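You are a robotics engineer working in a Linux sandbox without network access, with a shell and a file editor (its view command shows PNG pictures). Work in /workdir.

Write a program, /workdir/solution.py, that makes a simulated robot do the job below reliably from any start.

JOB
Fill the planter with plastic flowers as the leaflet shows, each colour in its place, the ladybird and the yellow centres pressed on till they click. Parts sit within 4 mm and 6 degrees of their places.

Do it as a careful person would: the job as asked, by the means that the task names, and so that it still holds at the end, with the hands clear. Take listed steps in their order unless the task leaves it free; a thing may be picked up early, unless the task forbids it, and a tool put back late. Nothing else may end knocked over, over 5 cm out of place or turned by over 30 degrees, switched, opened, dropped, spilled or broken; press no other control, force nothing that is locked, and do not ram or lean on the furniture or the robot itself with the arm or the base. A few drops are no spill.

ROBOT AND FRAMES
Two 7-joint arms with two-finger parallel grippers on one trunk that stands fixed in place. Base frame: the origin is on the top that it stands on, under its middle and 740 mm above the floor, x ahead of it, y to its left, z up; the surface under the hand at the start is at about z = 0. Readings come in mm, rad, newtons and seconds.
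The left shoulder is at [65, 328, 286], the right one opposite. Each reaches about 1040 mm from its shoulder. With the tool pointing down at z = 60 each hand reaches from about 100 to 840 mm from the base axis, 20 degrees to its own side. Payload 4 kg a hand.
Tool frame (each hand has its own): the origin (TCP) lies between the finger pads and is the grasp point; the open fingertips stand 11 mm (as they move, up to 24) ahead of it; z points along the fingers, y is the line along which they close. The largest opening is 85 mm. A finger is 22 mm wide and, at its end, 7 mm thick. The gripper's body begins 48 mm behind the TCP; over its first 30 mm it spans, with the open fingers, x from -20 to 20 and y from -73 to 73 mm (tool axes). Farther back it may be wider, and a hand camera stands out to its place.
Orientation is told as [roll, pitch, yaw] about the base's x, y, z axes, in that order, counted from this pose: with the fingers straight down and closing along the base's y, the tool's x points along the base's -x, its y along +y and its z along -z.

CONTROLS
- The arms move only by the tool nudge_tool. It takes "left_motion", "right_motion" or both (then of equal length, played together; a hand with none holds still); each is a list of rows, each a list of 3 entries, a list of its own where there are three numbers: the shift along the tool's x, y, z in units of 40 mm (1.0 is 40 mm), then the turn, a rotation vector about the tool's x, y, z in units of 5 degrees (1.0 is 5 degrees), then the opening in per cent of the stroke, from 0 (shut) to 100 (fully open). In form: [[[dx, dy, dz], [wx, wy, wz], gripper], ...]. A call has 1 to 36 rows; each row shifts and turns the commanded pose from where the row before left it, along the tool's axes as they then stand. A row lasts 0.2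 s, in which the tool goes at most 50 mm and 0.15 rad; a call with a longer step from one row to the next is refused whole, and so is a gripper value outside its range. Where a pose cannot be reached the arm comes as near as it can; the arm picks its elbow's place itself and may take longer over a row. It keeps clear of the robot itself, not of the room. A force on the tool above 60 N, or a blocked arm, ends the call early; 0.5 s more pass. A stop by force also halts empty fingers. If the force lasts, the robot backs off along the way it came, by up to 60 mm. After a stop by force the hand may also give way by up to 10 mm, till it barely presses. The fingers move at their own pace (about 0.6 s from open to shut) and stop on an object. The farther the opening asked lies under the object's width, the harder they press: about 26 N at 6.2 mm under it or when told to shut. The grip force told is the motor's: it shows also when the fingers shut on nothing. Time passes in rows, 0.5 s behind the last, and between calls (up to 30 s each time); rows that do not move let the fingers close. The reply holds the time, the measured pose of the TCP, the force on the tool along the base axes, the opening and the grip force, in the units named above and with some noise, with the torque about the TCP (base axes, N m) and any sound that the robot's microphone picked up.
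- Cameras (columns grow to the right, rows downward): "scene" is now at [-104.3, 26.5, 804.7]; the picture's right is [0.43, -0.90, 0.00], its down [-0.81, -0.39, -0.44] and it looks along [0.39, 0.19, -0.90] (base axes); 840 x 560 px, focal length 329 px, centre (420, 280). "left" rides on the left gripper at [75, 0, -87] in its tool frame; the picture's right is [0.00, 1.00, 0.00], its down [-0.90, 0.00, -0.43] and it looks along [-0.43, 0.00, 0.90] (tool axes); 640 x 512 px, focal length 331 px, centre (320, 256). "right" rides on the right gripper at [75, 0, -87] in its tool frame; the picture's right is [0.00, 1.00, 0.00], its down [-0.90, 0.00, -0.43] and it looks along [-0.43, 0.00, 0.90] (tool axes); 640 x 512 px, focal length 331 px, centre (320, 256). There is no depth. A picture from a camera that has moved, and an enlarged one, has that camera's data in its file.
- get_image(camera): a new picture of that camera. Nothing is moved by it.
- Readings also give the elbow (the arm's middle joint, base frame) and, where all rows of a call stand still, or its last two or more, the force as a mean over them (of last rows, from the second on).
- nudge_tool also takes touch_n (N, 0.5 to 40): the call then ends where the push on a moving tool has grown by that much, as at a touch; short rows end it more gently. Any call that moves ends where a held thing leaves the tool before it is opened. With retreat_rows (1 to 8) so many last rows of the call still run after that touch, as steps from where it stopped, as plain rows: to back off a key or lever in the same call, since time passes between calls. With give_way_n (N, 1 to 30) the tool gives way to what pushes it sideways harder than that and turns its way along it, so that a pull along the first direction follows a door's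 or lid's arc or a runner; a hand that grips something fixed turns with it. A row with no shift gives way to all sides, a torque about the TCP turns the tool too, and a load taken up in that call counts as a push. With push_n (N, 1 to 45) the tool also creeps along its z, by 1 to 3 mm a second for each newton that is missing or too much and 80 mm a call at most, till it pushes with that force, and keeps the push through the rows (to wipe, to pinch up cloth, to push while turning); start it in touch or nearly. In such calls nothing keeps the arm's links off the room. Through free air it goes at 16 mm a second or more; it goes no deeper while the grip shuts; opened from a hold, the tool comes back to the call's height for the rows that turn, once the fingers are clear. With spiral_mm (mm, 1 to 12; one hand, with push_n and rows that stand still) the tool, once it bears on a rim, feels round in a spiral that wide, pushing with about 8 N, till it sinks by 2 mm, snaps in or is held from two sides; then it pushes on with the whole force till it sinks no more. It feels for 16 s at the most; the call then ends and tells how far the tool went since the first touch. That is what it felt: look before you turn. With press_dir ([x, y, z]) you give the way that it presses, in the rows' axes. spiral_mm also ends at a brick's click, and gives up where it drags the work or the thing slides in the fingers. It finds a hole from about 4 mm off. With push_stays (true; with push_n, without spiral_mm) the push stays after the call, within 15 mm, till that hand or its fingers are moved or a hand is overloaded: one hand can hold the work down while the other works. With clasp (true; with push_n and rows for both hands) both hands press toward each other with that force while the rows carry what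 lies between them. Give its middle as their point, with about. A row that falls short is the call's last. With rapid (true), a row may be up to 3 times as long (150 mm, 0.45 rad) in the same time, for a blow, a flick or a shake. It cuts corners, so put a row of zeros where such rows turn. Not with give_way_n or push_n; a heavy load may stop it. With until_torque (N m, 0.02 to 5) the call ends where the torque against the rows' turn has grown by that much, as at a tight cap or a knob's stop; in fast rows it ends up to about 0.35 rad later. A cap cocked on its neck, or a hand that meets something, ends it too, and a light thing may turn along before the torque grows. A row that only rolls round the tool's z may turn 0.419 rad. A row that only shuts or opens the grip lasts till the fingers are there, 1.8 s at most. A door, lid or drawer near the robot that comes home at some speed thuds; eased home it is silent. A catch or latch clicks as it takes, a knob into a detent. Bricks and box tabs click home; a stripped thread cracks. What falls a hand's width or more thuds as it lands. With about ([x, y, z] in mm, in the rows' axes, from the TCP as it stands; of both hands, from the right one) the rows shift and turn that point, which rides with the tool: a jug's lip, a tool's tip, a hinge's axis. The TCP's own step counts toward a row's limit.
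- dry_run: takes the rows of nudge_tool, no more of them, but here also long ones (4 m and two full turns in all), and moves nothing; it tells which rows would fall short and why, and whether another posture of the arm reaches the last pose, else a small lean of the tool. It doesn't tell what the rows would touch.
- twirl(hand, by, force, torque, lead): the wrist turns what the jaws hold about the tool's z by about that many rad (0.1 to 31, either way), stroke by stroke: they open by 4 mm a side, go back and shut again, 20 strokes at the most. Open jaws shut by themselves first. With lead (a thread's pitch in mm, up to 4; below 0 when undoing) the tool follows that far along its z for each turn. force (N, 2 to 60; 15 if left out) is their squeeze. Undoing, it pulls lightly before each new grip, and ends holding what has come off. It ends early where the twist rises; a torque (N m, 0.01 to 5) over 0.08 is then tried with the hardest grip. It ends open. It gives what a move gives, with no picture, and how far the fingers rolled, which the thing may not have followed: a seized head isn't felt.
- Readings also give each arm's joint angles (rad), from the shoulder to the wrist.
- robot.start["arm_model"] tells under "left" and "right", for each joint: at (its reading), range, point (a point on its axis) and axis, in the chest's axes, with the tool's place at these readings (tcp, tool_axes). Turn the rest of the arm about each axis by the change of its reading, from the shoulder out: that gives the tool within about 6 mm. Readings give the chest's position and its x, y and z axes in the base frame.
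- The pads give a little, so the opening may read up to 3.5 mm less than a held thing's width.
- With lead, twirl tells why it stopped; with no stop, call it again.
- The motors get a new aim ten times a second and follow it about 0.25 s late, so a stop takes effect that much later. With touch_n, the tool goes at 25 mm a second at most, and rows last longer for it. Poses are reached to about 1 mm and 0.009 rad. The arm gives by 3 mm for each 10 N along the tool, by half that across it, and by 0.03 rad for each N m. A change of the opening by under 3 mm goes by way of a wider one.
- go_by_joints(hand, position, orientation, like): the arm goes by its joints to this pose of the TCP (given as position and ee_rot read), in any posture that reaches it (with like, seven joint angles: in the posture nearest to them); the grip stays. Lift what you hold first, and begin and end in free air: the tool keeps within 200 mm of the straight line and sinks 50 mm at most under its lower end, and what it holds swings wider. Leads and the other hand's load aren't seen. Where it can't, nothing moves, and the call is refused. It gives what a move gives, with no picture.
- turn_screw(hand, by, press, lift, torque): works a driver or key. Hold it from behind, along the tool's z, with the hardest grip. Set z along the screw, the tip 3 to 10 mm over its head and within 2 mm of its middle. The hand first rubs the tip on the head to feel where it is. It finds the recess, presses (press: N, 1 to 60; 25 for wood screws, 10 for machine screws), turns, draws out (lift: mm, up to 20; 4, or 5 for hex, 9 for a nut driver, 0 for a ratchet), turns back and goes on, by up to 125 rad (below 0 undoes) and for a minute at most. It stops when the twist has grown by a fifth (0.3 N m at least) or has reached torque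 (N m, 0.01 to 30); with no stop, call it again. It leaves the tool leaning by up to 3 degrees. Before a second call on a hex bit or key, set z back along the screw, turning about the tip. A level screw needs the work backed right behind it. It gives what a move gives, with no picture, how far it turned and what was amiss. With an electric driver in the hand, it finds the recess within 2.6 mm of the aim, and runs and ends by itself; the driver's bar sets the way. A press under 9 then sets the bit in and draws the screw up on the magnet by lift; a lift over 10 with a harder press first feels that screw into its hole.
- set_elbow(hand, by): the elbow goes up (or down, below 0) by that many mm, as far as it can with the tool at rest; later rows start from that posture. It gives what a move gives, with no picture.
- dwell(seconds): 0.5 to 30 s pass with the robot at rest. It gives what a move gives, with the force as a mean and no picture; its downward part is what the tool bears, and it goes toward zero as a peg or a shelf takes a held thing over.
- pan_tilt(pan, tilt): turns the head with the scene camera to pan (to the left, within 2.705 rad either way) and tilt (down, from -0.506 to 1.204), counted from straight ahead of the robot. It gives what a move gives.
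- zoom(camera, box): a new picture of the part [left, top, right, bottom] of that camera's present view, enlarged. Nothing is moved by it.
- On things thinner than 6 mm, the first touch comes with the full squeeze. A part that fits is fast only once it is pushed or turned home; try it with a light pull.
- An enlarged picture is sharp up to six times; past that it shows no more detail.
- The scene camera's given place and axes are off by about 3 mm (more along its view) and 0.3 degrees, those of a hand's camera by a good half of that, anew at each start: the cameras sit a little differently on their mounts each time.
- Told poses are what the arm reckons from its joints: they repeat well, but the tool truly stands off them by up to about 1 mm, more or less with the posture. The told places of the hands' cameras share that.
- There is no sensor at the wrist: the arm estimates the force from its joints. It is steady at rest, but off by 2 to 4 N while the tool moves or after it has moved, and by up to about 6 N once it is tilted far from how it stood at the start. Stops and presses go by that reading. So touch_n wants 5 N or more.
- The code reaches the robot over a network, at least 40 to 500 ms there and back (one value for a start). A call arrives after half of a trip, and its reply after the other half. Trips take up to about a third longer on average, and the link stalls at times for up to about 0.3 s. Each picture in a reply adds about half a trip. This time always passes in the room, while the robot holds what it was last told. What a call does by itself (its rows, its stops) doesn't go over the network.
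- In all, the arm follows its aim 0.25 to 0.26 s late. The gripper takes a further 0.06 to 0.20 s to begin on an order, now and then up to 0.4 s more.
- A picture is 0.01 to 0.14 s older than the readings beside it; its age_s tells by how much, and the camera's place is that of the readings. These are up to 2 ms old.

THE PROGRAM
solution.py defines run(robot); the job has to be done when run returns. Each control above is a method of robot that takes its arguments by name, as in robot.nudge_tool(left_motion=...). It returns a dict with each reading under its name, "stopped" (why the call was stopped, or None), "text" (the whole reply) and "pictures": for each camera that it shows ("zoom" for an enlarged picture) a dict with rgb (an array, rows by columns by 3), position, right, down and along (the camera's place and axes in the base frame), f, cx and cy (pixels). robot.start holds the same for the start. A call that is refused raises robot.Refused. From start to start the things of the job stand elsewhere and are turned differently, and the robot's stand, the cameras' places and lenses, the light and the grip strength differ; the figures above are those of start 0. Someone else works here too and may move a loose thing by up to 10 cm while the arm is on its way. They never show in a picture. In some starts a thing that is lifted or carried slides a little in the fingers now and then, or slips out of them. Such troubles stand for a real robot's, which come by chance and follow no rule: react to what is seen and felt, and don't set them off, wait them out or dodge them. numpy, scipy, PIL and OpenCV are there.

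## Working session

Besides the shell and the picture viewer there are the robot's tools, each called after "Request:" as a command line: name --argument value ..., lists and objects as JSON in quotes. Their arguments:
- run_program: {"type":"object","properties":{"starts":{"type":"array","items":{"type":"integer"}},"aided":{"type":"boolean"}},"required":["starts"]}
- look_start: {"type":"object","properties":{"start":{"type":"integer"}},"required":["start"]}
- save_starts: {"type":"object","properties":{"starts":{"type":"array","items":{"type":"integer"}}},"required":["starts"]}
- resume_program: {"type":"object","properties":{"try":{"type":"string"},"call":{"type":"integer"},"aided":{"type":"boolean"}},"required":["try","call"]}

Start 0 reads:
time: 0.0
left_position: [389.9, 379.0, 313.4]
left_ee_rot: [0.0, 0.0, 0.002]
left_ft_force: [0.0, 0.0, 0.0]
left_wrist_torque: [0.0, 0.0, 0.0]
left_grip_width: 85.1
left_finger_force: 0.0
left_joint angles: [1.911, -0.763, 1.213, 1.791, 0.707, 1.648, 2.389]
left_elbow: [164.0, 596.9, 593.9]
right_position: [375.3, -27.2, 331.0]
right_ee_rot: [0.0, -0.002, 0.0]
right_ft_force: [0.0, 0.0, 0.0]
right_wrist_torque: [0.0, 0.0, 0.0]
right_grip_width: 85.1
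right_finger_force: 0.0
right_joint angles: [0.702, 0.307, -0.086, 1.414, 0.026, 1.421, 2.354]
right_elbow: [160.0, -251.9, 687.0]
chest position: [-0.0, -0.2, 285.8]
chest axes: [[1.0, 0.0004, 0.0], [-0.0004, 1.0, 0.0], [0.0, 0.0, 1.0]]
head pan, tilt: [0.445, 1.121]
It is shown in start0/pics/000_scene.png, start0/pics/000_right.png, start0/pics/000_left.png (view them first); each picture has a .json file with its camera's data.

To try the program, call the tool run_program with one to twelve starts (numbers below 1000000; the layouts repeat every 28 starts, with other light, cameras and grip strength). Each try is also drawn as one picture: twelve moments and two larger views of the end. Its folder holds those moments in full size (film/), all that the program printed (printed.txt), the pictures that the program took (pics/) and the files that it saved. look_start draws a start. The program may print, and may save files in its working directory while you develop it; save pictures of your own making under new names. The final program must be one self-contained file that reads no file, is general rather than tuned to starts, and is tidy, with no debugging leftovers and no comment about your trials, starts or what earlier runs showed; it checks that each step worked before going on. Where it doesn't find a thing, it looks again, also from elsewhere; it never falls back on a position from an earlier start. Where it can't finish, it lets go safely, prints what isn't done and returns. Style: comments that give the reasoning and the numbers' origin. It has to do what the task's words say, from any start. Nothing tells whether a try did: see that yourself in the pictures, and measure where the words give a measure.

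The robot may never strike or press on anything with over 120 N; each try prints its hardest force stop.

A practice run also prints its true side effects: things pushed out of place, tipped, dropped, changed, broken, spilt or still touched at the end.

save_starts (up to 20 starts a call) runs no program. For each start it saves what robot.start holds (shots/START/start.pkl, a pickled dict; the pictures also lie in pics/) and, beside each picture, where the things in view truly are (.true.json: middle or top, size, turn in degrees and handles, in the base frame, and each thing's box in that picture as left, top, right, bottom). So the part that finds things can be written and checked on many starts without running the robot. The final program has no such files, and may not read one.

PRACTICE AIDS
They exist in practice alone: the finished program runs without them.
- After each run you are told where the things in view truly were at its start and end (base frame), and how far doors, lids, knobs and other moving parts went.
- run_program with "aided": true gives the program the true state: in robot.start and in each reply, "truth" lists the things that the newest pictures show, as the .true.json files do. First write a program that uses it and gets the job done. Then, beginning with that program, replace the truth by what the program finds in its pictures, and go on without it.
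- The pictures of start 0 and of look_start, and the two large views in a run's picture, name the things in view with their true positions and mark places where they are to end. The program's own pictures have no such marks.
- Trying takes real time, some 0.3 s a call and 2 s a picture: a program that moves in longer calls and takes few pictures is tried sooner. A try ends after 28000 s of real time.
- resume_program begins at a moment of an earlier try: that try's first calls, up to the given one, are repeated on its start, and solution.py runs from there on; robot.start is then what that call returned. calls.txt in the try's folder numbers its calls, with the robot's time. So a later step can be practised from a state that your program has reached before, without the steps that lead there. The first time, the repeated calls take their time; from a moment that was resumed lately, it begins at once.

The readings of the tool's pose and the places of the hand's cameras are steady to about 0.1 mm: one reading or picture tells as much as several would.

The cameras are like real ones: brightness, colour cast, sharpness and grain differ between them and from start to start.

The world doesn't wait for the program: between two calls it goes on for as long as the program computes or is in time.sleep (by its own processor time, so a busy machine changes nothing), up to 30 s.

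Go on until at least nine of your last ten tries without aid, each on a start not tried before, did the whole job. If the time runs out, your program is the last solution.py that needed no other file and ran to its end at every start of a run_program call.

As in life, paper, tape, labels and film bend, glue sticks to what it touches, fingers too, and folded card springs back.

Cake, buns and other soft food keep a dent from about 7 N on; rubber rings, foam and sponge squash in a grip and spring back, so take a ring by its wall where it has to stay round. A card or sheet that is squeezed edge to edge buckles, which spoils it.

```bash
cd /workdir; ls -laR . | head -50; for f in start0/pics/*.json; do echo $f; cat $f; echo; done; nproc; python3 -c "import cv2, numpy, scipy; print(cv2.__version__, numpy.__version__, scipy.__version__)"
```

```text
.:
total 16
drwxr-xr-x  4 agent agent 4096 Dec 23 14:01 .
drwxr-xr-x 22 root  root  4096 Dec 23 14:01 ..
drwxr-xr-x  2 agent agent 4096 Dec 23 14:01 pics
drwxr-xr-x  3 agent agent 4096 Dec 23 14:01 start0

./pics:
total 8
drwxr-xr-x 2 agent agent 4096 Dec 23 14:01 .
drwxr-xr-x 4 agent agent 4096 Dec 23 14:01 ..

./start0:
total 12
drwxr-xr-x 3 agent agent 4096 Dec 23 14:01 .
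drwxr-xr-x 4 agent agent 4096 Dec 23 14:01 ..
drwxr-xr-x 2 agent agent 4096 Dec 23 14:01 pics

./start0/pics:
total 1624
drwxr-xr-x 2 agent agent   4096 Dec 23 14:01 .
drwxr-xr-x 3 agent agent   4096 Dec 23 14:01 ..
-rw-r--r-- 1 agent agent    193 Jan  1  1970 000_left.json
-rw-r--r-- 1 agent agent 431303 Jan  1  1970 000_left.png
-rw-r--r-- 1 agent agent    189 Jan  1  1970 000_right.json
-rw-r--r-- 1 agent agent 505534 Jan  1  1970 000_right.png
-rw-r--r-- 1 agent agent    194 Jan  1  1970 000_scene.json
-rw-r--r-- 1 agent agent 696616 Jan  1  1970 000_scene.png
start0/pics/000_left.json
{"position": [314.5, 378.5, 400.6], "right": [-0.0005, 1.0, -0.0001], "down": [0.9026, 0.0005, 0.4305], "along": [0.4305, 0.0001, -0.9026], "f": 330.6, "cx": 320.0, "cy": 256.0, "age_s": 0.121}
start0/pics/000_right.json
{"position": [300.3, -27.8, 418.2], "right": [0.0004, 1.0, 0.0013], "down": [0.9024, -0.0009, 0.431], "along": [0.431, 0.001, -0.9024], "f": 330.6, "cx": 320.0, "cy": 256.0, "age_s": 0.105}
start0/pics/000_scene.json
{"position": [-104.3, 26.5, 804.7], "right": [0.4304, -0.9027, 0.0], "down": [-0.8126, -0.3874, -0.4354], "along": [0.393, 0.1874, -0.9002], "f": 329.0, "cx": 420.0, "cy": 280.0, "age_s": 0.118}
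2
4.12.0 2.3.5 1.16.1
```

View /workdir/start0/pics/000_scene.png

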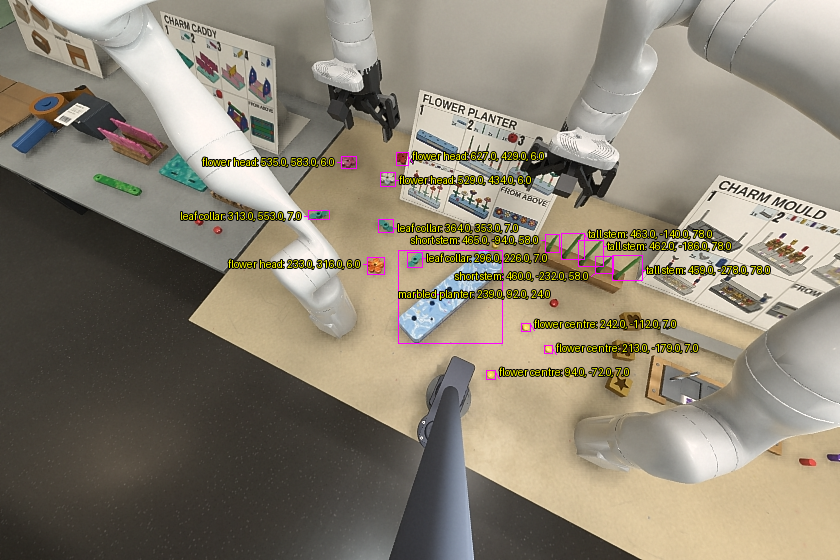

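View /workdir/start0/pics/000_right.png

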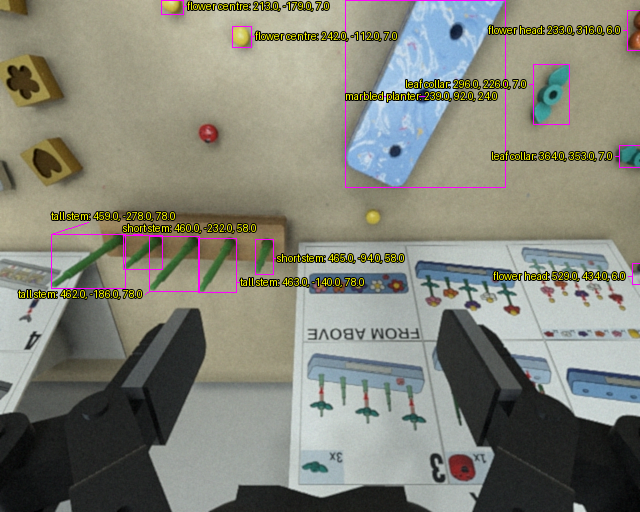

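View /workdir/start0/pics/000_left.png

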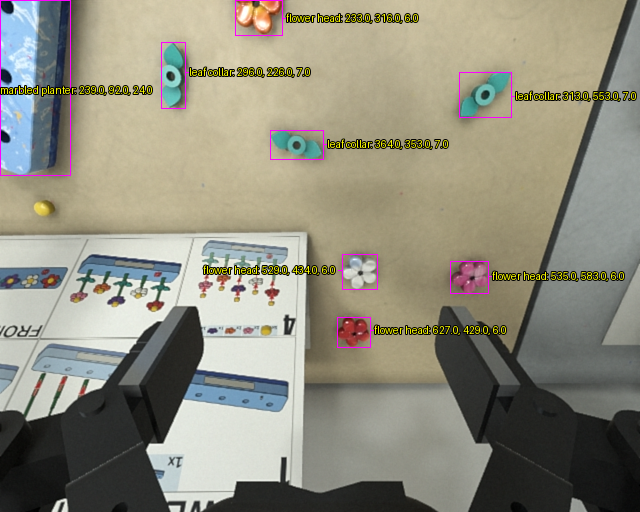

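Request:
save_starts --starts '[0,1,2,3,4,5,6,7,8,9,10,11,12,13]'

```text
shots/0: start.pkl, pics/000_scene.true.json, pics/000_right.true.json, pics/000_left.true.json
shots/1: start.pkl, pics/000_scene.true.json, pics/000_right.true.json, pics/000_left.true.json
shots/2: start.pkl, pics/000_scene.true.json, pics/000_right.true.json, pics/000_left.true.json
shots/3: start.pkl, pics/000_scene.true.json, pics/000_right.true.json, pics/000_left.true.json
shots/4: start.pkl, pics/000_scene.true.json, pics/000_right.true.json, pics/000_left.true.json
shots/5: start.pkl, pics/000_scene.true.json, pics/000_right.true.json, pics/000_left.true.json
shots/6: start.pkl, pics/000_scene.true.json, pics/000_right.true.json, pics/000_left.true.json
shots/7: start.pkl, pics/000_scene.true.json, pics/000_right.true.json, pics/000_left.true.json
shots/8: start.pkl, pics/000_scene.true.json, pics/000_right.true.json, pics/000_left.true.json
shots/9: start.pkl, pics/000_scene.true.json, pics/000_right.true.json, pics/000_left.true.json
shots/10: start.pkl, pics/000_scene.true.json, pics/000_right.true.json, pics/000_left.true.json
shots/11: start.pkl, pics/000_scene.true.json, pics/000_right.true.json, pics/000_left.true.json
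shots/12: start.pkl, pics/000_scene.true.json, pics/000_right.true.json, pics/000_left.true.json
shots/13: start.pkl, pics/000_scene.true.json, pics/000_right.true.json, pics/000_left.true.json
```

Request:
look_start --start 1

```text
time: 0.0
left_position: [493.1, 568.3, 258.1]
left_ee_rot: [0.0, 0.0, 0.0]
left_ft_force: [0.0, 0.0, 0.0]
left_wrist_torque: [0.0, 0.0, 0.0]
left_grip_width: 85.2
left_finger_force: 0.0
left_joint angles: [-0.164, 0.508, 0.555, 1.403, -0.269, 1.306, -2.409]
left_elbow: [263.9, 370.2, 652.2]
right_position: [374.7, -30.4, 355.2]
right_ee_rot: [0.0, 0.0, 0.001]
right_ft_force: [0.0, 0.0, 0.0]
right_wrist_torque: [0.0, 0.0, 0.0]
right_grip_width: 85.2
right_finger_force: 0.0
right_joint angles: [0.742, 0.291, -0.021, 1.356, 0.005, 1.494, 2.379]
right_elbow: [153.0, -251.9, 688.8]
chest position: [0.0, 0.2, 285.7]
chest axes: [[1.0, 0.0004, 0.0], [-0.0004, 1.0, 0.0], [0.0, 0.0, 1.0]]
head pan, tilt: [0.386, 1.19]
pictures: runs/002_start1/pics/000_scene.png, runs/002_start1/pics/000_right.png, runs/002_start1/pics/000_left.png
```

Request:
save_starts --starts '[14,15,16,17,18,19,20,21,22,23,24,25,26,27]'

```text
shots/14: start.pkl, pics/000_scene.true.json, pics/000_right.true.json, pics/000_left.true.json
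shots/15: start.pkl, pics/000_scene.true.json, pics/000_right.true.json, pics/000_left.true.json
shots/16: start.pkl, pics/000_scene.true.json, pics/000_right.true.json, pics/000_left.true.json
shots/17: start.pkl, pics/000_scene.true.json, pics/000_right.true.json, pics/000_left.true.json
shots/18: start.pkl, pics/000_scene.true.json, pics/000_right.true.json, pics/000_left.true.json
shots/19: start.pkl, pics/000_scene.true.json, pics/000_right.true.json, pics/000_left.true.json
shots/20: start.pkl, pics/000_scene.true.json, pics/000_right.true.json, pics/000_left.true.json
shots/21: start.pkl, pics/000_scene.true.json, pics/000_right.true.json, pics/000_left.true.json
shots/22: start.pkl, pics/000_scene.true.json, pics/000_right.true.json, pics/000_left.true.json
shots/23: start.pkl, pics/000_scene.true.json, pics/000_right.true.json, pics/000_left.true.json
shots/24: start.pkl, pics/000_scene.true.json, pics/000_right.true.json, pics/000_left.true.json
shots/25: start.pkl, pics/000_scene.true.json, pics/000_right.true.json, pics/000_left.true.json
shots/26: start.pkl, pics/000_scene.true.json, pics/000_right.true.json, pics/000_left.true.json
shots/27: start.pkl, pics/000_scene.true.json, pics/000_right.true.json, pics/000_left.true.json
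```

```bash
cd /workdir; cat shots/0/pics/000_scene.true.json; echo; python3 -c "
import pickle
d=pickle.load(open('shots/0/start.pkl','rb'))
for k,v in d.items():
    if k!='pictures': print(k,v)
print({k:{a:(b if a!='rgb' else b.shape) for a,b in v.items()} for k,v in d['pictures'].items()})
"; ls shots/0/pics
```

```text
{"time_s": 0.0, "things": [{"name": "marbled planter", "centre": [239.0, 92.0, 24.0], "size": [310.0, 74.0, 47.0], "yaw": -23.0, "tilt": 0, "foot_top_z": [0.0, 47.0], "box": [398, 250, 502, 343]}, {"name": "tall stem", "centre": [463.0, -140.0, 78.0], "size": [12.0, 12.0, 144.0], "yaw": -92.0, "tilt": 0, "foot_top_z": [6.0, 151.0], "box": [561, 233, 584, 259]}, {"name": "flower head", "centre": [627.0, 429.0, 6.0], "size": [49.0, 48.0, 12.0], "yaw": -151.0, "tilt": 0, "foot_top_z": [0.0, 12.0], "box": [396, 152, 408, 165]}, {"name": "leaf collar", "centre": [364.0, 353.0, 7.0], "size": [62.0, 20.0, 14.0], "yaw": -108.0, "tilt": 0, "foot_top_z": [0.0, 14.0], "box": [378, 219, 393, 232]}, {"name": "short stem", "centre": [460.0, -232.0, 58.0], "size": [12.0, 12.0, 104.0], "yaw": -92.0, "tilt": 0, "foot_top_z": [6.0, 111.0], "box": [595, 256, 613, 273]}, {"name": "flower head", "centre": [529.0, 434.0, 6.0], "size": [49.0, 48.0, 12.0], "yaw": -12.0, "tilt": 0, "foot_top_z": [0.0, 12.0], "box": [380, 172, 395, 186]}, {"name": "tall stem", "centre": [462.0, -186.0, 78.0], "size": [12.0, 12.0, 144.0], "yaw": -92.0, "tilt": 0, "foot_top_z": [6.0, 151.0], "box": [578, 240, 603, 266]}, {"name": "leaf collar", "centre": [296.0, 226.0, 7.0], "size": [62.0, 20.0, 14.0], "yaw": -14.0, "tilt": 0, "foot_top_z": [0.0, 14.0], "box": [407, 252, 422, 267]}, {"name": "short stem", "centre": [465.0, -94.0, 58.0], "size": [12.0, 12.0, 104.0], "yaw": -92.0, "tilt": 0, "foot_top_z":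 [6.0, 111.0], "box": [545, 234, 559, 252]}, {"name": "flower head", "centre": [233.0, 316.0, 6.0], "size": [49.0, 48.0, 12.0], "yaw": -125.0, "tilt": 0, "foot_top_z": [0.0, 12.0], "box": [367, 257, 384, 274]}, {"name": "tall stem", "centre": [459.0, -278.0, 78.0], "size": [12.0, 12.0, 144.0], "yaw": -92.0, "tilt": 0, "foot_top_z": [6.0, 151.0], "box": [612, 255, 642, 280]}, {"name": "flower head", "centre": [535.0, 583.0, 6.0], "size": [49.0, 48.0, 12.0], "yaw": -75.0, "tilt": 0, "foot_top_z": [0.0, 12.0], "box": [341, 156, 356, 168]}, {"name": "leaf collar", "centre": [313.0, 553.0, 7.0], "size": [62.0, 20.0, 14.0], "yaw": 134.0, "tilt": 0, "foot_top_z": [0.0, 14.0], "box": [308, 210, 329, 219]}, {"name": "flower centre", "centre": [213.0, -179.0, 7.0], "size": [18.0, 18.0, 13.0], "yaw": -85.0, "tilt": 0, "foot_top_z": [0.0, 13.0], "box": [544, 345, 552, 353]}, {"name": "flower centre", "centre": [242.0, -112.0, 7.0], "size": [18.0, 18.0, 13.0], "yaw": 143.0, "tilt": 0, "foot_top_z": [0.0, 13.0], "box": [521, 323, 530, 331]}, {"name": "flower centre", "centre": [94.0, -72.0, 7.0], "size": [18.0, 18.0, 13.0], "yaw": 117.0, "tilt": 0, "foot_top_z": [0.0, 13.0], "box": [486, 370, 495, 379]}]}
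stopped None
text time: 0.0
left_position: [389.9, 379.0, 313.4]
left_ee_rot: [0.0, 0.0, 0.002]
left_ft_force: [0.0, 0.0, 0.0]
left_wrist_torque: [0.0, 0.0, 0.0]
left_grip_width: 85.1
left_finger_force: 0.0
left_joint angles: [1.911, -0.763, 1.213, 1.791, 0.707, 1.648, 2.389]
left_elbow: [164.0, 596.9, 593.9]
right_position: [375.3, -27.2, 331.0]
right_ee_rot: [0.0, -0.002, 0.0]
right_ft_force: [0.0, 0.0, 0.0]
right_wrist_torque: [0.0, 0.0, 0.0]
right_grip_width: 85.1
right_finger_force: 0.0
right_joint angles: [0.702, 0.307, -0.086, 1.414, 0.026, 1.421, 2.354]
right_elbow: [160.0, -251.9, 687.0]
chest position: [-0.0, -0.2, 285.8]
chest axes: [[1.0, 0.0004, 0.0], [-0.0004, 1.0, 0.0], [0.0, 0.0, 1.0]]
head pan, tilt: [0.445, 1.121]
time 0.0
left_position [389.9, 379.0, 313.4]
left_ee_rot [0.0, 0.0, 0.002]
left_ft_force [0.0, 0.0, 0.0]
left_wrist_torque [0.0, 0.0, 0.0]
left_grip_width 85.1
left_finger_force 0.0
left_joint angles [1.911, -0.763, 1.213, 1.791, 0.707, 1.648, 2.389]
left_elbow [164.0, 596.9, 593.9]
right_position [375.3, -27.2, 331.0]
right_ee_rot [0.0, -0.002, 0.0]
right_ft_force [0.0, 0.0, 0.0]
right_wrist_torque [0.0, 0.0, 0.0]
right_grip_width 85.1
right_finger_force 0.0
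right_joint angles [0.702, 0.307, -0.086, 1.414, 0.026, 1.421, 2.354]
right_elbow [160.0, -251.9, 687.0]
chest position [-0.0, -0.2, 285.8]
chest axes [[1.0, 0.0004, 0.0], [-0.0004, 1.0, 0.0], [0.0, 0.0, 1.0]]
head pan, tilt [0.445, 1.121]
arm_model {'left': {'at': [1.91131, -0.76236, 1.213, 1.79088, 0.70616, 1.64794, 2.38901], 'range': [[-3.05433, 3.05433], [-2.19911, 2.19911], [-3.05433, 3.05433], [0.03491, 2.53073], [-3.05433, 3.05433], [-2.04204, 2.04204], [-3.05433, 3.05433]], 'point': [[60.0, 330.0, -128.3], [65.1, 328.2, 0.0], [119.6, 463.0, 152.2], [164.6, 596.7, 308.4], [312.9, 451.5, 328.9], [390.0, 379.3, 337.1], [390.0, 379.1, 169.7]], 'axis': [[0.0, 0.0, -1.0], [0.9426, -0.334, 0.0], [0.2307, 0.651, 0.7232], [0.5564, 0.5215, -0.6469], [0.7286, -0.6804, 0.0781], [0.6825, 0.7309, 0.0], [0.0007, -0.0007, -1.0]], 'slides': [False, False, False, False, False, False, False], 'tcp': [390.1, 378.9, 27.6], 'tool_axes': [[-1.0, -0.0014, -0.0007], [-0.0014, 1.0, -0.0007], [0.0007, -0.0007, -1.0]]}, 'right': {'at': [0.70215, 0.30718, -0.08535, 1.41354, 0.02688, 1.4207, 2.35462], 'range': [[-3.05433, 3.05433], [-2.19911, 2.19911], [-3.05433, 3.05433], [0.03491, 2.53073], [-3.05433, 3.05433], [-2.04204, 2.04204], [-3.05433, 3.05433]], 'point': [[60.0, -330.0, -128.3], [63.5, -334.1, 0.0], [116.1, -297.9, 200.6], [160.2, -252.3, 401.3], [301.2, -101.7, 370.5], [375.0, -27.4, 354.8], [375.1, -27.2, 187.4]], 'axis': [[0.0, 0.0, 1.0], [-0.6459, 0.7634, 0.0], [-0.2308, -0.1953, -0.9532], [-0.7056, 0.7082, 0.0258], [-0.6979, -0.7007, 0.1482], [-0.7086, 0.7056, -0.0008], [-0.0015, -0.0004, 1.0]], 'slides': [False, False, False, False, False, False, False], 'tcp': [375.3, -27.1, 45.3], 'tool_axes': [[-1.0, -0.0005, -0.0015], [-0.0005, 1.0, 0.0004], [0.0015, 0.0004, -1.0]]}}
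{'scene': {'position': array([-104.3,   26.5,  804.7]), 'right': array([ 0.4304, -0.9027,  0.    ]), 'down': array([-0.8126, -0.3874, -0.4354]), 'along': array([ 0.393 ,  0.1874, -0.9002]), 'f': 329.0, 'cx': 420.0, 'cy': 280.0, 'age_s': 0.118, 'rgb': (560, 840, 3)}, 'right': {'position': array([300.3, -27.8, 418.2]), 'right': array([4.0e-04, 1.0e+00, 1.3e-03]), 'down': array([ 9.024e-01, -9.000e-04,  4.310e-01]), 'along': array([ 0.431 ,  0.001 , -0.9024]), 'f': 330.6, 'cx': 320.0, 'cy': 256.0, 'age_s': 0.105, 'rgb': (512, 640, 3)}, 'left': {'position': array([314.5, 378.5, 400.6]), 'right': array([-5.e-04,  1.e+00, -1.e-04]), 'down': array([9.026e-01, 5.000e-04, 4.305e-01]), 'along': array([ 4.305e-01,  1.000e-04, -9.026e-01]), 'f': 330.6, 'cx': 320.0, 'cy': 256.0, 'age_s': 0.121, 'rgb': (512, 640, 3)}}
000_left.json
000_left.png
000_left.true.json
000_right.json
000_right.png
000_right.true.json
000_scene.json
000_scene.png
000_scene.true.json
```

View /workdir/runs/002_start1/pics/000_scene.png

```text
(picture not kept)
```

```bash
cd /workdir; cat > /tmp/l.py <<'E'
import json,pickle
for s in range(28):
    T={}
    for c in ['scene','left','right']:
        for t in json.load(open(f'shots/{s}/pics/000_{c}.true.json'))['things']:
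            T[(t['name'],tuple(t.get('centre',t.get('top'))))]=t
    d=pickle.load(open(f'shots/{s}/start.pkl','rb'))
    print(s,'L',d['left_position'],'R',d['right_position'],d['head pan, tilt'])
    by={}
    for (n,c),t in sorted(T.items()): by.setdefault(n,[]).append(f"({c[0]:.0f},{c[1]:.0f}"+(f",{t['yaw']:.0f}d)" if 'planter' in n or 'tall' in n else ")"))
    print('   ',' | '.join(n+' '+''.join(v) for n,v in by.items()))
E
python3 /tmp/l.py
python3 -c "
from PIL import Image
for k in range(2):
    W=Image.new('RGB',(1800,1400))
    for i in range(12):
        im=Image.open(f'shots/{k*12+i+2}/pics/000_scene.png').crop((150,30,750,380))
        W.paste(im,((i%3)*600,(i//3)*350))
    W.save(f'pics/sheet{k}.png')
"
```

```text
0 L [389.9, 379.0, 313.4] R [375.3, -27.2, 331.0] [0.445, 1.121]
    flower centre (94,-72)(213,-179)(242,-112) | flower head (233,316)(529,434)(535,583)(627,429) | leaf collar (296,226)(313,553)(364,353) | marbled planter (239,92,-23d) | short stem (460,-232)(465,-94) | tall stem (459,-278,-92d)(462,-186,-92d)(463,-140,-92d)
1 L [493.1, 568.3, 258.1] R [374.7, -30.4, 355.2] [0.386, 1.19]
    flower centre (153,78)(256,-51)(548,-172) | flower head (254,579)(298,497)(338,368)(510,480) | leaf collar (188,388)(211,171)(483,383) | marbled planter (379,153,-69d) | short stem (482,-52)(489,-190) | tall stem (484,-98,-87d)(487,-144,-87d)(491,-236,-87d)
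2 L [496.3, 221.0, 294.3] R [424.8, -175.8, 320.1] [-0.12, 1.089]
    flower centre (216,-181)(250,-255) | flower head (141,21)(175,265)(334,202)(404,393)(418,195) | leaf collar (227,357)(373,-93)(393,122) | marbled planter (250,10,-90d) | short stem (384,-245)(402,-381) | tall stem (390,-290,-83d)(396,-336,-83d)(408,-427,-83d)
3 L [498.6, 217.1, 255.8] R [444.7, -114.2, 324.2] [0.091, 1.075]
    flower centre (340,-198)(476,-72) | flower head (271,259)(326,153)(356,323)(484,403)(610,315) | leaf collar (261,445)(280,38)(593,409) | marbled planter (162,118,-97d) | short stem (500,-301)(500,-163) | tall stem (500,-347,-90d)(500,-255,-90d)(500,-209,-90d)
4 L [438.3, 140.2, 321.6] R [474.2, -265.8, 325.4] [0.101, 1.201]
    flower centre (44,-248)(148,-255) | flower head (219,209)(380,395)(436,195)(447,-67)(496,361) | leaf collar (134,248)(274,314)(501,278) | marbled planter (213,-39,-143d) | short stem (485,-428)(485,-290) | tall stem (485,-474,-90d)(485,-382,-90d)(485,-336,-90d)
5 L [357.8, 116.5, 357.0] R [430.5, -161.8, 261.8] [-0.283, 0.986]
    flower centre (183,-73)(430,52) | flower head (113,147)(224,72)(293,188)(441,-78)(441,311) | leaf collar (219,352)(402,136)(477,116) | marbled planter (310,-21,-90d) | short stem (418,-326)(455,-193) | tall stem (405,-370,-106d)(430,-281,-106d)(442,-237,-106d)
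6 L [414.4, 199.5, 330.8] R [430.9, -161.1, 276.5] [0.124, 1.066]
    flower centre (378,-211)(466,-98) | flower head (174,422)(218,141)(263,359)(433,472)(483,378) | leaf collar (300,178)(380,246)(588,430) | marbled planter (274,17,-8d) | short stem (532,-333)(540,-195) | tall stem (529,-379,-94d)(534,-287,-94d)(537,-241,-94d)
7 L [463.4, 284.5, 264.4] R [433.1, -156.5, 306.2] [0.052, 1.148]
    flower centre (273,-82)(542,-399) | flower head (197,384)(221,178)(222,288)(311,-163)(427,349) | leaf collar (333,145)(453,199)(565,173) | marbled planter (246,31,171d) | short stem (435,-306)(443,-169) | tall stem (432,-352,-94d)(438,-261,-94d)(440,-215,-94d)
8 L [430.1, 162.4, 350.6] R [537.9, -263.6, 250.2] [0.072, 1.049]
    flower centre (398,101)(547,-226) | flower head (144,200)(194,337)(285,324)(478,243)(643,356) | leaf collar (307,247)(391,-9)(490,158) | marbled planter (311,63,-93d) | short stem (413,-292)(442,-158) | tall stem (403,-337,-102d)(423,-247,-102d)(432,-203,-102d)
9 L [457.9, -39.5, 361.6] R [397.3, -530.6, 349.6] [0.042, 1.049]
    flower centre (141,-236)(343,-370) | flower head (244,148)(256,258)(308,34)(513,-97)(541,333) | leaf collar (205,63)(365,124)(462,193) | marbled planter (221,-91,176d) | short stem (500,-401)(500,-263) | tall stem (500,-447,-90d)(500,-355,-90d)(500,-309,-90d)
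10 L [474.6, 608.7, 252.9] R [375.7, -21.5, 354.7] [0.581, 1.129]
    flower centre (177,-166)(300,56)(352,53) | flower head (380,468)(395,118)(469,449)(491,288) | leaf collar (288,297)(448,525)(626,418) | marbled planter (176,193,-4d) | short stem (455,-137)(457,1) | tall stem (454,-183,-91d)(455,-91,-91d)(456,-45,-91d)
11 L [441.1, 445.5, 296.7] R [376.5, -14.7, 266.8] [0.225, 1.129]
    flower centre (187,-50)(270,-222) | flower head (227,386)(364,260)(383,507)(388,425)(405,357) | leaf collar (297,521)(417,177)(493,455) | marbled planter (156,133,173d) | short stem (432,-162)(511,-275) | tall stem (459,-200,-55d)(485,-237,-55d)(538,-313,-55d)
12 L [396.2, 234.5, 340.4] R [438.2, -138.8, 343.0] [-0.023, 0.915]
    flower centre (231,-236)(324,-356) | flower head (171,338)(204,145)(348,337)(407,223)(613,373) | leaf collar (340,529)(441,63)(447,343) | marbled planter (300,60,-90d) | short stem (433,-185)(439,-323) | tall stem (435,-231,-87d)(437,-277,-87d)(441,-369,-87d)
13 L [460.0, 2.7, 361.3] R [461.1, -447.7, 326.8] [0.016, 1.096]
    flower centre (224,-401)(339,44) | flower head (189,370)(205,138)(285,122)(411,338)(416,165) | leaf collar (80,164)(531,254)(571,404) | marbled planter (235,-68,-14d) | short stem (542,-427)(551,-290) | tall stem (539,-473,-94d)(545,-382,-94d)(548,-336,-94d)
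14 L [471.9, 269.7, 281.4] R [433.5, -152.2, 323.4] [0.056, 1.11]
    flower centre (171,105)(398,-44) | flower head (236,67)(269,280)(319,385)(410,462)(505,306) | leaf collar (165,329)(314,-21)(429,14) | marbled planter (230,184,174d) | short stem (350,-304)(415,-182) | tall stem (328,-344,-118d)(371,-263,-118d)(393,-223,-118d)
15 L [538.9, 73.1, 286.9] R [410.4, -356.6, 309.2] [-0.017, 1.042]
    flower centre (327,-225)(359,-79) | flower head (176,290)(314,281)(362,144)(408,248)(438,388) | leaf collar (312,-14)(338,422)(432,-48) | marbled planter (207,-7,102d) | short stem (526,-381)(568,-250) | tall stem (512,-425,-108d)(540,-337,-108d)(554,-293,-108d)
16 L [525.0, 274.0, 253.3] R [445.0, -116.5, 254.0] [-0.117, 1.023]
    flower centre (306,-2)(464,-46) | flower head (159,224)(286,265)(354,486)(366,296)(515,392) | leaf collar (304,177)(415,211)(441,489) | marbled planter (315,71,1d) | short stem (460,-185)(467,-323) | tall stem (463,-231,-87d)(465,-277,-87d)(470,-369,-87d)
17 L [435.7, 613.5, 310.0] R [373.8, 44.3, 261.3] [0.73, 0.965]
    flower centre (166,179)(174,342) | flower head (190,720)(317,869)(419,839)(494,532)(642,823) | leaf collar (104,766)(295,371)(425,685) | marbled planter (183,549,-154d) | short stem (482,312)(494,174) | tall stem (486,266,-85d)(490,220,-85d)(498,129,-85d)
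18 L [433.1, 154.1, 351.1] R [456.0, -295.2, 282.3] [-0.178, 1.061]
    flower centre (330,-404)(544,-254) | flower head (148,167)(302,200)(344,274)(465,-151)(561,320) | leaf collar (366,401)(408,-37)(457,297) | marbled planter (241,-46,-77d) | short stem (447,-395)(449,-257) | tall stem (447,-441,-91d)(448,-349,-91d)(449,-303,-91d)
19 L [415.2, 198.1, 318.0] R [481.6, -251.9, 300.9] [-0.089, 1.136]
    flower centre (265,-300)(401,-130) | flower head (155,175)(195,-93)(368,339)(406,107)(489,320) | leaf collar (266,199)(423,-3)(580,373) | marbled planter (290,-42,-91d) | short stem (440,-369)(473,-236) | tall stem (429,-414,-104d)(451,-325,-104d)(462,-280,-104d)
20 L [452.2, 83.0, 319.3] R [501.8, -374.0, 288.4] [-0.028, 1.079]
    flower centre (310,-298)(396,-306) | flower head (146,-86)(179,127)(310,377)(398,428)(434,160) | leaf collar (224,342)(295,171)(453,76) | marbled planter (334,-50,-93d) | short stem (485,-421)(497,-283) | tall stem (482,-467,-95d)(489,-375,-95d)(493,-329,-95d)
21 L [418.1, 191.0, 312.4] R [488.5, -239.4, 322.2] [0.105, 1.079]
    flower centre (141,1)(328,-78) | flower head (368,260)(390,515)(402,362)(422,437)(462,255) | leaf collar (181,155)(283,431)(371,170) | marbled planter (345,46,178d) | short stem (511,-332)(525,-195) | tall stem (506,-378,-96d)(515,-286,-96d)(520,-240,-96d)
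22 L [364.4, 95.6, 358.8] R [461.8, -286.5, 274.3] [0.168, 1.112]
    flower centre (164,-6)(300,-210) | flower head (233,293)(321,222)(328,348)(351,24)(402,148) | leaf collar (136,184)(224,422)(421,404) | marbled planter (263,17,-88d) | short stem (466,-337)(483,-200) | tall stem (460,-383,-97d)(472,-291,-97d)(477,-246,-97d)
23 L [489.7, 453.2, 302.0] R [375.8, -8.8, 311.6] [0.248, 1.079]
    flower centre (210,-43)(293,-64)(370,51)(376,6) | flower head (408,347)(458,641)(539,570) | leaf collar (277,441)(394,204)(407,135) | marbled planter (256,239,-96d) | short stem (450,-151)(450,-13) | tall stem (450,-197,-90d)(450,-105,-90d)(450,-59,-90d)
24 L [420.8, 185.1, 277.0] R [358.3, -116.5, 359.3] [0.229, 1.117]
    flower centre (276,-113)(562,-321) | flower head (144,231)(151,128)(427,414)(458,508)(484,74) | leaf collar (211,29)(404,96)(414,280) | marbled planter (303,82,-85d) | short stem (406,-187)(425,-50) | tall stem (400,-232,-98d)(412,-141,-98d)(419,-96,-98d)
25 L [435.0, 151.5, 352.3] R [414.1, -199.3, 338.7] [-0.182, 1.066]
    flower centre (76,-230)(652,-448) | flower head (156,209)(297,12)(335,118)(428,175)(431,299) | leaf collar (253,154)(446,-5)(498,409) | marbled planter (197,-104,95d) | short stem (402,-399)(427,-263) | tall stem (394,-444,-100d)(411,-354,-100d)(419,-308,-100d)
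26 L [476.7, 260.3, 298.2] R [433.2, -155.3, 273.9] [0.113, 1.058]
    flower centre (248,-183)(404,-77) | flower head (153,249)(242,326)(326,436)(450,198)(485,473) | leaf collar (320,188)(492,278)(493,374) | marbled planter (315,75,-171d) | short stem (493,-207)(504,-344) | tall stem (497,-252,-86d)(500,-298,-86d)(507,-390,-86d)
27 L [506.6, 369.4, 327.7] R [376.4, -2.2, 350.3] [0.265, 1.093]
    flower centre (113,16)(152,-63)(241,195)(271,272) | flower head (167,257)(252,438)(448,30)(541,515) | leaf collar (183,336)(405,463) | marbled planter (203,93,-1d) | short stem (441,-46)(447,-184) | tall stem (443,-92,-88d)(445,-138,-88d)(449,-230,-88d)
```

View /workdir/pics/sheet0.png

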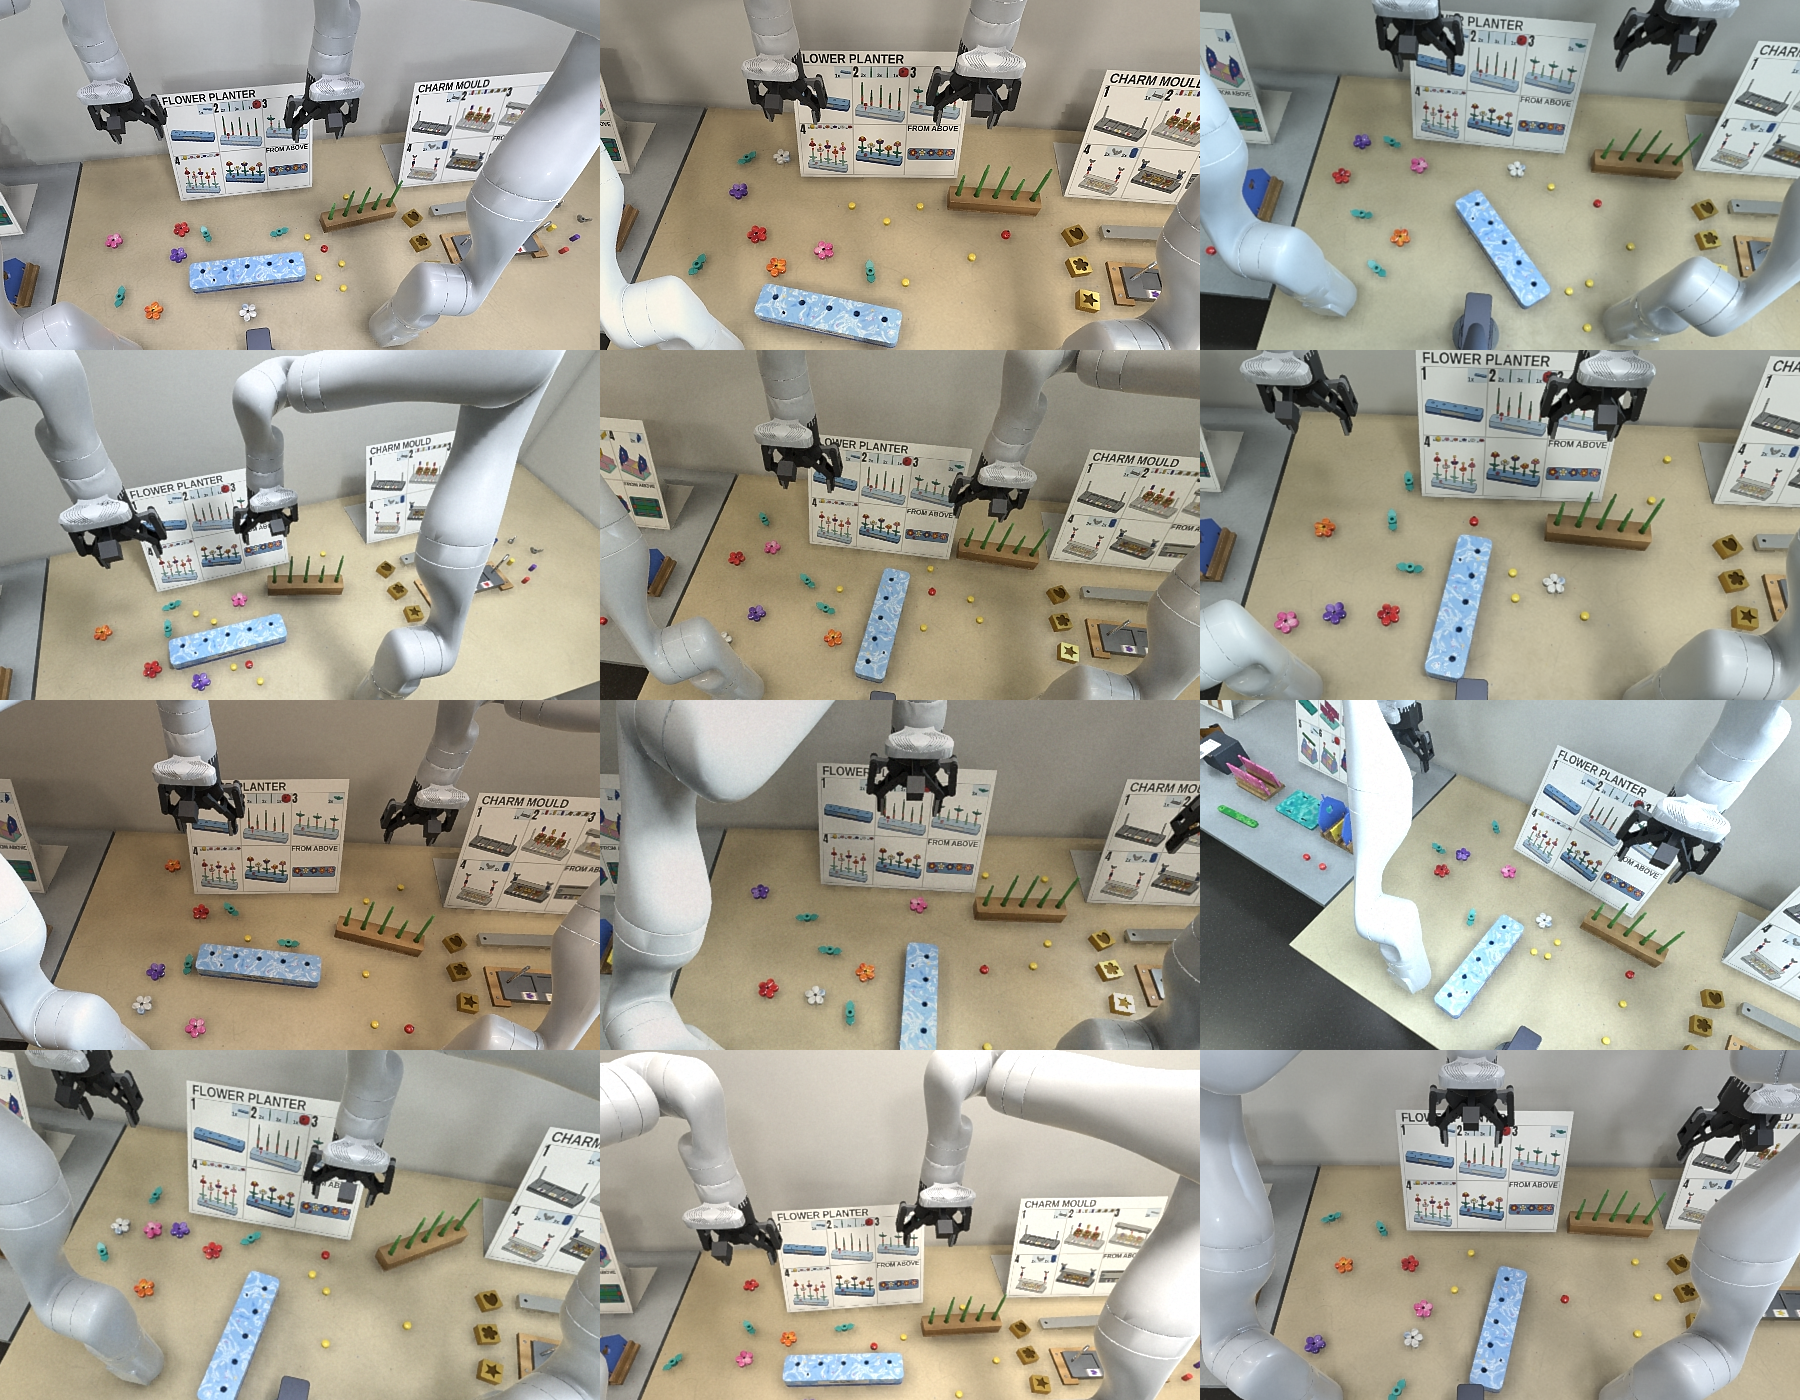

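```bash
cd /workdir; cat > solution.py <<'E'
import numpy as np
def proj(c,p):
    d=np.array(p,float)-c['position']; z=d@c['along']
    return np.array([c['cx']+c['f']*(d@c['right'])/z, c['cy']+c['f']*(d@c['down'])/z])
def run(robot):
    r=robot.nudge_tool(left_motion=[[[0.3,1,-0.3],[0,0,0],100]]*6,right_motion=[[[0.3,-1,-0.2],[0,0,0],100]]*6)
    print(r['text']); print(r.keys()); print(r['pictures'].keys())
    r=robot.get_image(camera='scene'); c=r['pictures']['scene']
    for t in r.get('truth',[]): print(t)
    for box in [[345,75,525,215],[345,85,465,155],[410,85,530,155],[345,140,455,212],[415,140,525,212]]:
        z=robot.zoom(camera='scene',box=box)
        print(z['text'],{k:(v if k!='rgb' else v.shape) for k,v in z['pictures']['zoom'].items()})
    for p,w in [((162,118,40),85),((500,-255,60),60),((300,200,0),70),((380,-230,0),70)]:
        u,v=proj(c,p)
        z=robot.zoom(camera='scene',box=[int(u-w),int(v-w*2/3),int(u+w),int(v+w*2/3)])
        for t in z.get('truth',[]): print(t)
E
```

```text
(no output)
```

Request:
run_program --starts '[3]' --aided true

```text
start 3: the program ran to its end; ended at 5 s after 11 calls; force stops 0; side effects: none; picture: runs/004_start3/film.png
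truly, at the start (base frame, mm): marbled planter middle [162.0, 118.0, 24.0], turned -97.0 degrees; tall stem middle [500.0, -209.0, 78.0], turned -90.0 degrees; flower head middle [356.0, 323.0, 6.0], turned -115.0 degrees; leaf collar middle [261.0, 445.0, 7.0], turned 162.0 degrees; short stem middle [500.0, -301.0, 58.0], turned -90.0 degrees; flower head middle [610.0, 315.0, 6.0], turned 26.0 degrees; tall stem middle [500.0, -255.0, 78.0], turned -90.0 degrees; flower head middle [484.0, 403.0, 6.0], turned -30.0 degrees; leaf collar middle [280.0, 38.0, 7.0], turned -169.0 degrees; short stem middle [500.0, -163.0, 58.0], turned -90.0 degrees; flower head middle [271.0, 259.0, 6.0], turned 175.0 degrees; tall stem middle [500.0, -347.0, 78.0], turned -90.0 degrees; flower head middle [326.0, 153.0, 6.0], turned -116.0 degrees; leaf collar middle [593.0, 409.0, 7.0], turned -42.0 degrees; flower centre middle [476.0, -72.0, 7.0], turned -20.0 degrees; flower centre middle [340.0, -198.0, 7.0], turned -63.0 degrees
truly, at the end (base frame, mm): marbled planter middle [162.0, 118.0, 24.0], turned -97.0 degrees; tall stem middle [500.0, -209.0, 78.0], turned -90.0 degrees; flower head middle [356.0, 323.0, 6.0], turned -115.0 degrees; leaf collar middle [261.0, 445.0, 7.0], turned 162.0 degrees; short stem middle [500.0, -301.0, 58.0], turned -90.0 degrees; flower head middle [610.0, 315.0, 6.0], turned 26.0 degrees; tall stem middle [500.0, -255.0, 78.0], turned -90.0 degrees; flower head middle [484.0, 403.0, 6.0], turned -30.0 degrees; leaf collar middle [280.0, 38.0, 7.0], turned -169.0 degrees; short stem middle [500.0, -163.0, 58.0], turned -90.0 degrees; flower head middle [271.0, 259.0, 6.0], turned 175.0 degrees; tall stem middle [500.0, -347.0, 78.0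], turned -90.0 degrees; flower head middle [326.0, 153.0, 6.0], turned -116.0 degrees; leaf collar middle [593.0, 409.0, 7.0], turned -42.0 degrees; flower centre middle [476.0, -72.0, 7.0], turned -20.0 degrees; flower centre middle [340.0, -198.0, 7.0], turned -63.0 degrees
0, 'tilt': 0, 'foot_top_z': [0.0, 14.0]}
{'name': 'flower centre', 'centre': [476.0, -72.0, 7.0], 'size': [18.0, 18.0, 13.0], 'yaw': -20.0, 'tilt': 0, 'foot_top_z': [0.0, 13.0]}
{'name': 'flower centre', 'centre': [340.0, -198.0, 7.0], 'size': [18.0, 18.0, 13.0], 'yaw': -63.0, 'tilt': 0, 'foot_top_z': [0.0, 13.0]}
{'name': 'marbled planter', 'centre': [162.0, 118.0, 24.0], 'size': [310.0, 74.0, 47.0], 'yaw': -97.0, 'tilt': 0, 'foot_top_z': [0.0, 47.0]}
{'name': 'tall stem', 'centre': [500.0, -209.0, 78.0], 'size': [12.0, 12.0, 144.0], 'yaw': -90.0, 'tilt': 0, 'foot_top_z': [6.0, 151.0]}
{'name': 'flower head', 'centre': [356.0, 323.0, 6.0], 'size': [49.0, 48.0, 12.0], 'yaw': -115.0, 'tilt': 0, 'foot_top_z': [0.0, 12.0]}
{'name': 'leaf collar', 'centre': [261.0, 445.0, 7.0], 'size': [62.0, 20.0, 14.0], 'yaw': 162.0, 'tilt': 0, 'foot_top_z': [0.0, 14.0]}
{'name': 'short stem', 'centre': [500.0, -301.0, 58.0], 'size': [12.0, 12.0, 104.0], 'yaw': -90.0, 'tilt': 0, 'foot_top_z': [6.0, 111.0]}
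{'name': 'flower head', 'centre': [610.0, 315.0, 6.0], 'size': [49.0, 48.0, 12.0], 'yaw': 26.0, 'tilt': 0, 'foot_top_z': [0.0, 12.0]}
{'name': 'tall stem', 'centre': [500.0, -255.0, 78.0], 'size': [12.0, 12.0, 144.0], 'yaw': -90.0, 'tilt': 0, 'foot_top_z': [6.0, 151.0]}
{'name': 'flower head', 'centre': [484.0, 403.0, 6.0], 'size': [49.0, 48.0, 12.0], 'yaw': -30.0, 'tilt': 0, 'foot_top_z': [0.0, 12.0]}
{'name': 'leaf collar', 'centre': [280.0, 38.0, 7.0], 'size': [62.0, 20.0, 14.0], 'yaw': -169.0, 'tilt': 0, 'foot_top_z': [0.0, 14.0]}
{'name': 'short stem', 'centre': [500.0, -163.0, 58.0], 'size': [12.0, 12.0, 104.0], 'yaw': -90.0, 'tilt': 0, 'foot_top_z': [6.0, 111.0]}
{'name': 'flower head', 'centre': [271.0, 259.0, 6.0], 'size': [49.0, 48.0, 12.0], 'yaw': 175.0, 'tilt': 0, 'foot_top_z': [0.0, 12.0]}
{'name': 'tall stem', 'centre': [500.0, -347.0, 78.0], 'size': [12.0, 12.0, 144.0], 'yaw': -90.0, 'tilt': 0, 'foot_top_z': [6.0, 151.0]}
{'name': 'flower head', 'centre': [326.0, 153.0, 6.0], 'size': [49.0, 48.0, 12.0], 'yaw': -116.0, 'tilt': 0, 'foot_top_z': [0.0, 12.0]}
{'name': 'leaf collar', 'centre': [593.0, 409.0, 7.0], 'size': [62.0, 20.0, 14.0], 'yaw': -42.0, 'tilt': 0, 'foot_top_z': [0.0, 14.0]}
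{'name': 'flower centre', 'centre': [476.0, -72.0, 7.0], 'size': [18.0, 18.0, 13.0], 'yaw': -20.0, 'tilt': 0, 'foot_top_z': [0.0, 13.0]}
{'name': 'flower centre', 'centre': [340.0, -198.0, 7.0], 'size': [18.0, 18.0, 13.0], 'yaw': -63.0, 'tilt': 0, 'foot_top_z': [0.0, 13.0]}
```

```bash
cd /workdir; ls -R runs/004_start3 | head -60; grep -v "^{'name" runs/004_start3/printed.txt | head -120; cat runs/004_start3/calls.txt
```

```text
runs/004_start3:
calls.txt
film
film.png
pics
printed.txt
solution.py

runs/004_start3/film:
00_0s.png
01_0s.png
02_0s.png
03_4s.png
04_4s.png
05_4s.png
06_4s.png
07_4s.png
08_4s.png
09_5s.png
10_5s.png
11_5s.png

runs/004_start3/pics:
000_left.json
000_left.png
000_right.json
000_right.png
000_scene.json
000_scene.png
002_scene.json
002_scene.png
003_zoom.json
003_zoom.png
004_zoom.json
004_zoom.png
005_zoom.json
005_zoom.png
006_zoom.json
006_zoom.png
007_zoom.json
007_zoom.png
008_zoom.json
008_zoom.png
009_zoom.json
009_zoom.png
010_zoom.json
010_zoom.png
011_zoom.json
011_zoom.png
time: 3.8
left_position: [426.1, 457.2, 327.4]
left_ee_rot: [-0.002, -0.002, 0.002]
left_ft_force: [1.2, 0.6, 0.7]
left_wrist_torque: [0.0, 0.09, 0.09]
left_grip_width: 85.3
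left_finger_force: 0.1
left_joint angles: [-1.229, 0.534, -1.433, 1.553, 0.527, 1.513, 2.927]
left_elbow: [120.0, 530.0, 650.9]
right_position: [373.1, -354.3, 371.6]
right_ee_rot: [0.002, 0.0, 0.002]
right_ft_force: [0.4, 0.1, -1.9]
right_wrist_torque: [-0.21, 0.17, -0.04]
right_grip_width: 85.3
right_finger_force: 0.0
right_joint angles: [-1.367, 0.152, -1.443, 1.623, 0.15, 1.499, 3.058]
right_elbow: [61.0, -389.0, 703.0]
left joints allow a turn about the tool's z of: [0.698, -6.283]
right joints allow a turn about the tool's z of: [6.283, -1.047]
chest position: [-0.1, 0.0, 285.9]
chest axes: [[1.0, 0.0, 0.0], [0.0, 1.0, 0.0], [0.0, 0.0, 1.0]]
head pan, tilt: [0.091, 1.075]
dict_keys(['stopped', 'text', 'time', 'left_position', 'left_ee_rot', 'left_ft_force', 'left_wrist_torque', 'left_grip_width', 'left_finger_force', 'left_joint angles', 'left_elbow', 'right_position', 'right_ee_rot', 'right_ft_force', 'right_wrist_torque', 'right_grip_width', 'right_finger_force', 'right_joint angles', 'right_elbow', "left joints allow a turn about the tool's z of", "right joints allow a turn about the tool's z of", 'chest position', 'chest axes', 'head pan, tilt', 'truth', 'pictures'])
dict_keys([])
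4.00 times; it has an f, cx and cy of its own {'position': array([-95.5,   5.8, 807.5]), 'right': array([ 0.0909, -0.9959,  0.    ]), 'down': array([-0.876 , -0.0799, -0.4755]), 'along': array([ 0.4736,  0.0432, -0.8797]), 'f': 1510.9, 'cx': 360.0, 'cy': 820.0, 'age_s': 0.12, 'rgb': (560, 840, 3)}
7.00 times; it has an f, cx and cy of its own {'position': array([-95.5,   5.8, 807.5]), 'right': array([ 0.0909, -0.9959,  0.    ]), 'down': array([-0.876 , -0.0799, -0.4755]), 'along': array([ 0.4736,  0.0432, -0.8797]), 'f': 2644.1, 'cx': 525.0, 'cy': 1400.0, 'age_s': 0.126, 'rgb': (560, 840, 3)}
7.00 times; it has an f, cx and cy of its own {'position': array([-95.5,   5.8, 807.5]), 'right': array([ 0.0909, -0.9959,  0.    ]), 'down': array([-0.876 , -0.0799, -0.4755]), 'along': array([ 0.4736,  0.0432, -0.8797]), 'f': 2644.1, 'cx': 70.0, 'cy': 1400.0, 'age_s': 0.132, 'rgb': (560, 840, 3)}
7.64 times; it has an f, cx and cy of its own {'position': array([-95.5,   5.8, 807.5]), 'right': array([ 0.0909, -0.9959,  0.    ]), 'down': array([-0.876 , -0.0799, -0.4755]), 'along': array([ 0.4736,  0.0432, -0.8797]), 'f': 2884.5, 'cx': 572.7, 'cy': 1074.2, 'age_s': 0.139, 'rgb': (560, 840, 3)}
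7.64 times; it has an f, cx and cy of its own {'position': array([-95.5,   5.8, 807.5]), 'right': array([ 0.0909, -0.9959,  0.    ]), 'down': array([-0.876 , -0.0799, -0.4755]), 'along': array([ 0.4736,  0.0432, -0.8797]), 'f': 2884.5, 'cx': 38.2, 'cy': 1074.2, 'age_s': 0.111, 'rgb': (560, 840, 3)}
1 3.8 s nudge_tool
2 3.9 s get_image
3 4.0 s zoom
4 4.2 s zoom
5 4.3 s zoom
6 4.4 s zoom
7 4.6 s zoom
8 4.7 s zoom
9 4.9 s zoom
10 5.0 s zoom
11 5.3 s zoom
```

View /workdir/runs/004_start3/pics/003_zoom.png

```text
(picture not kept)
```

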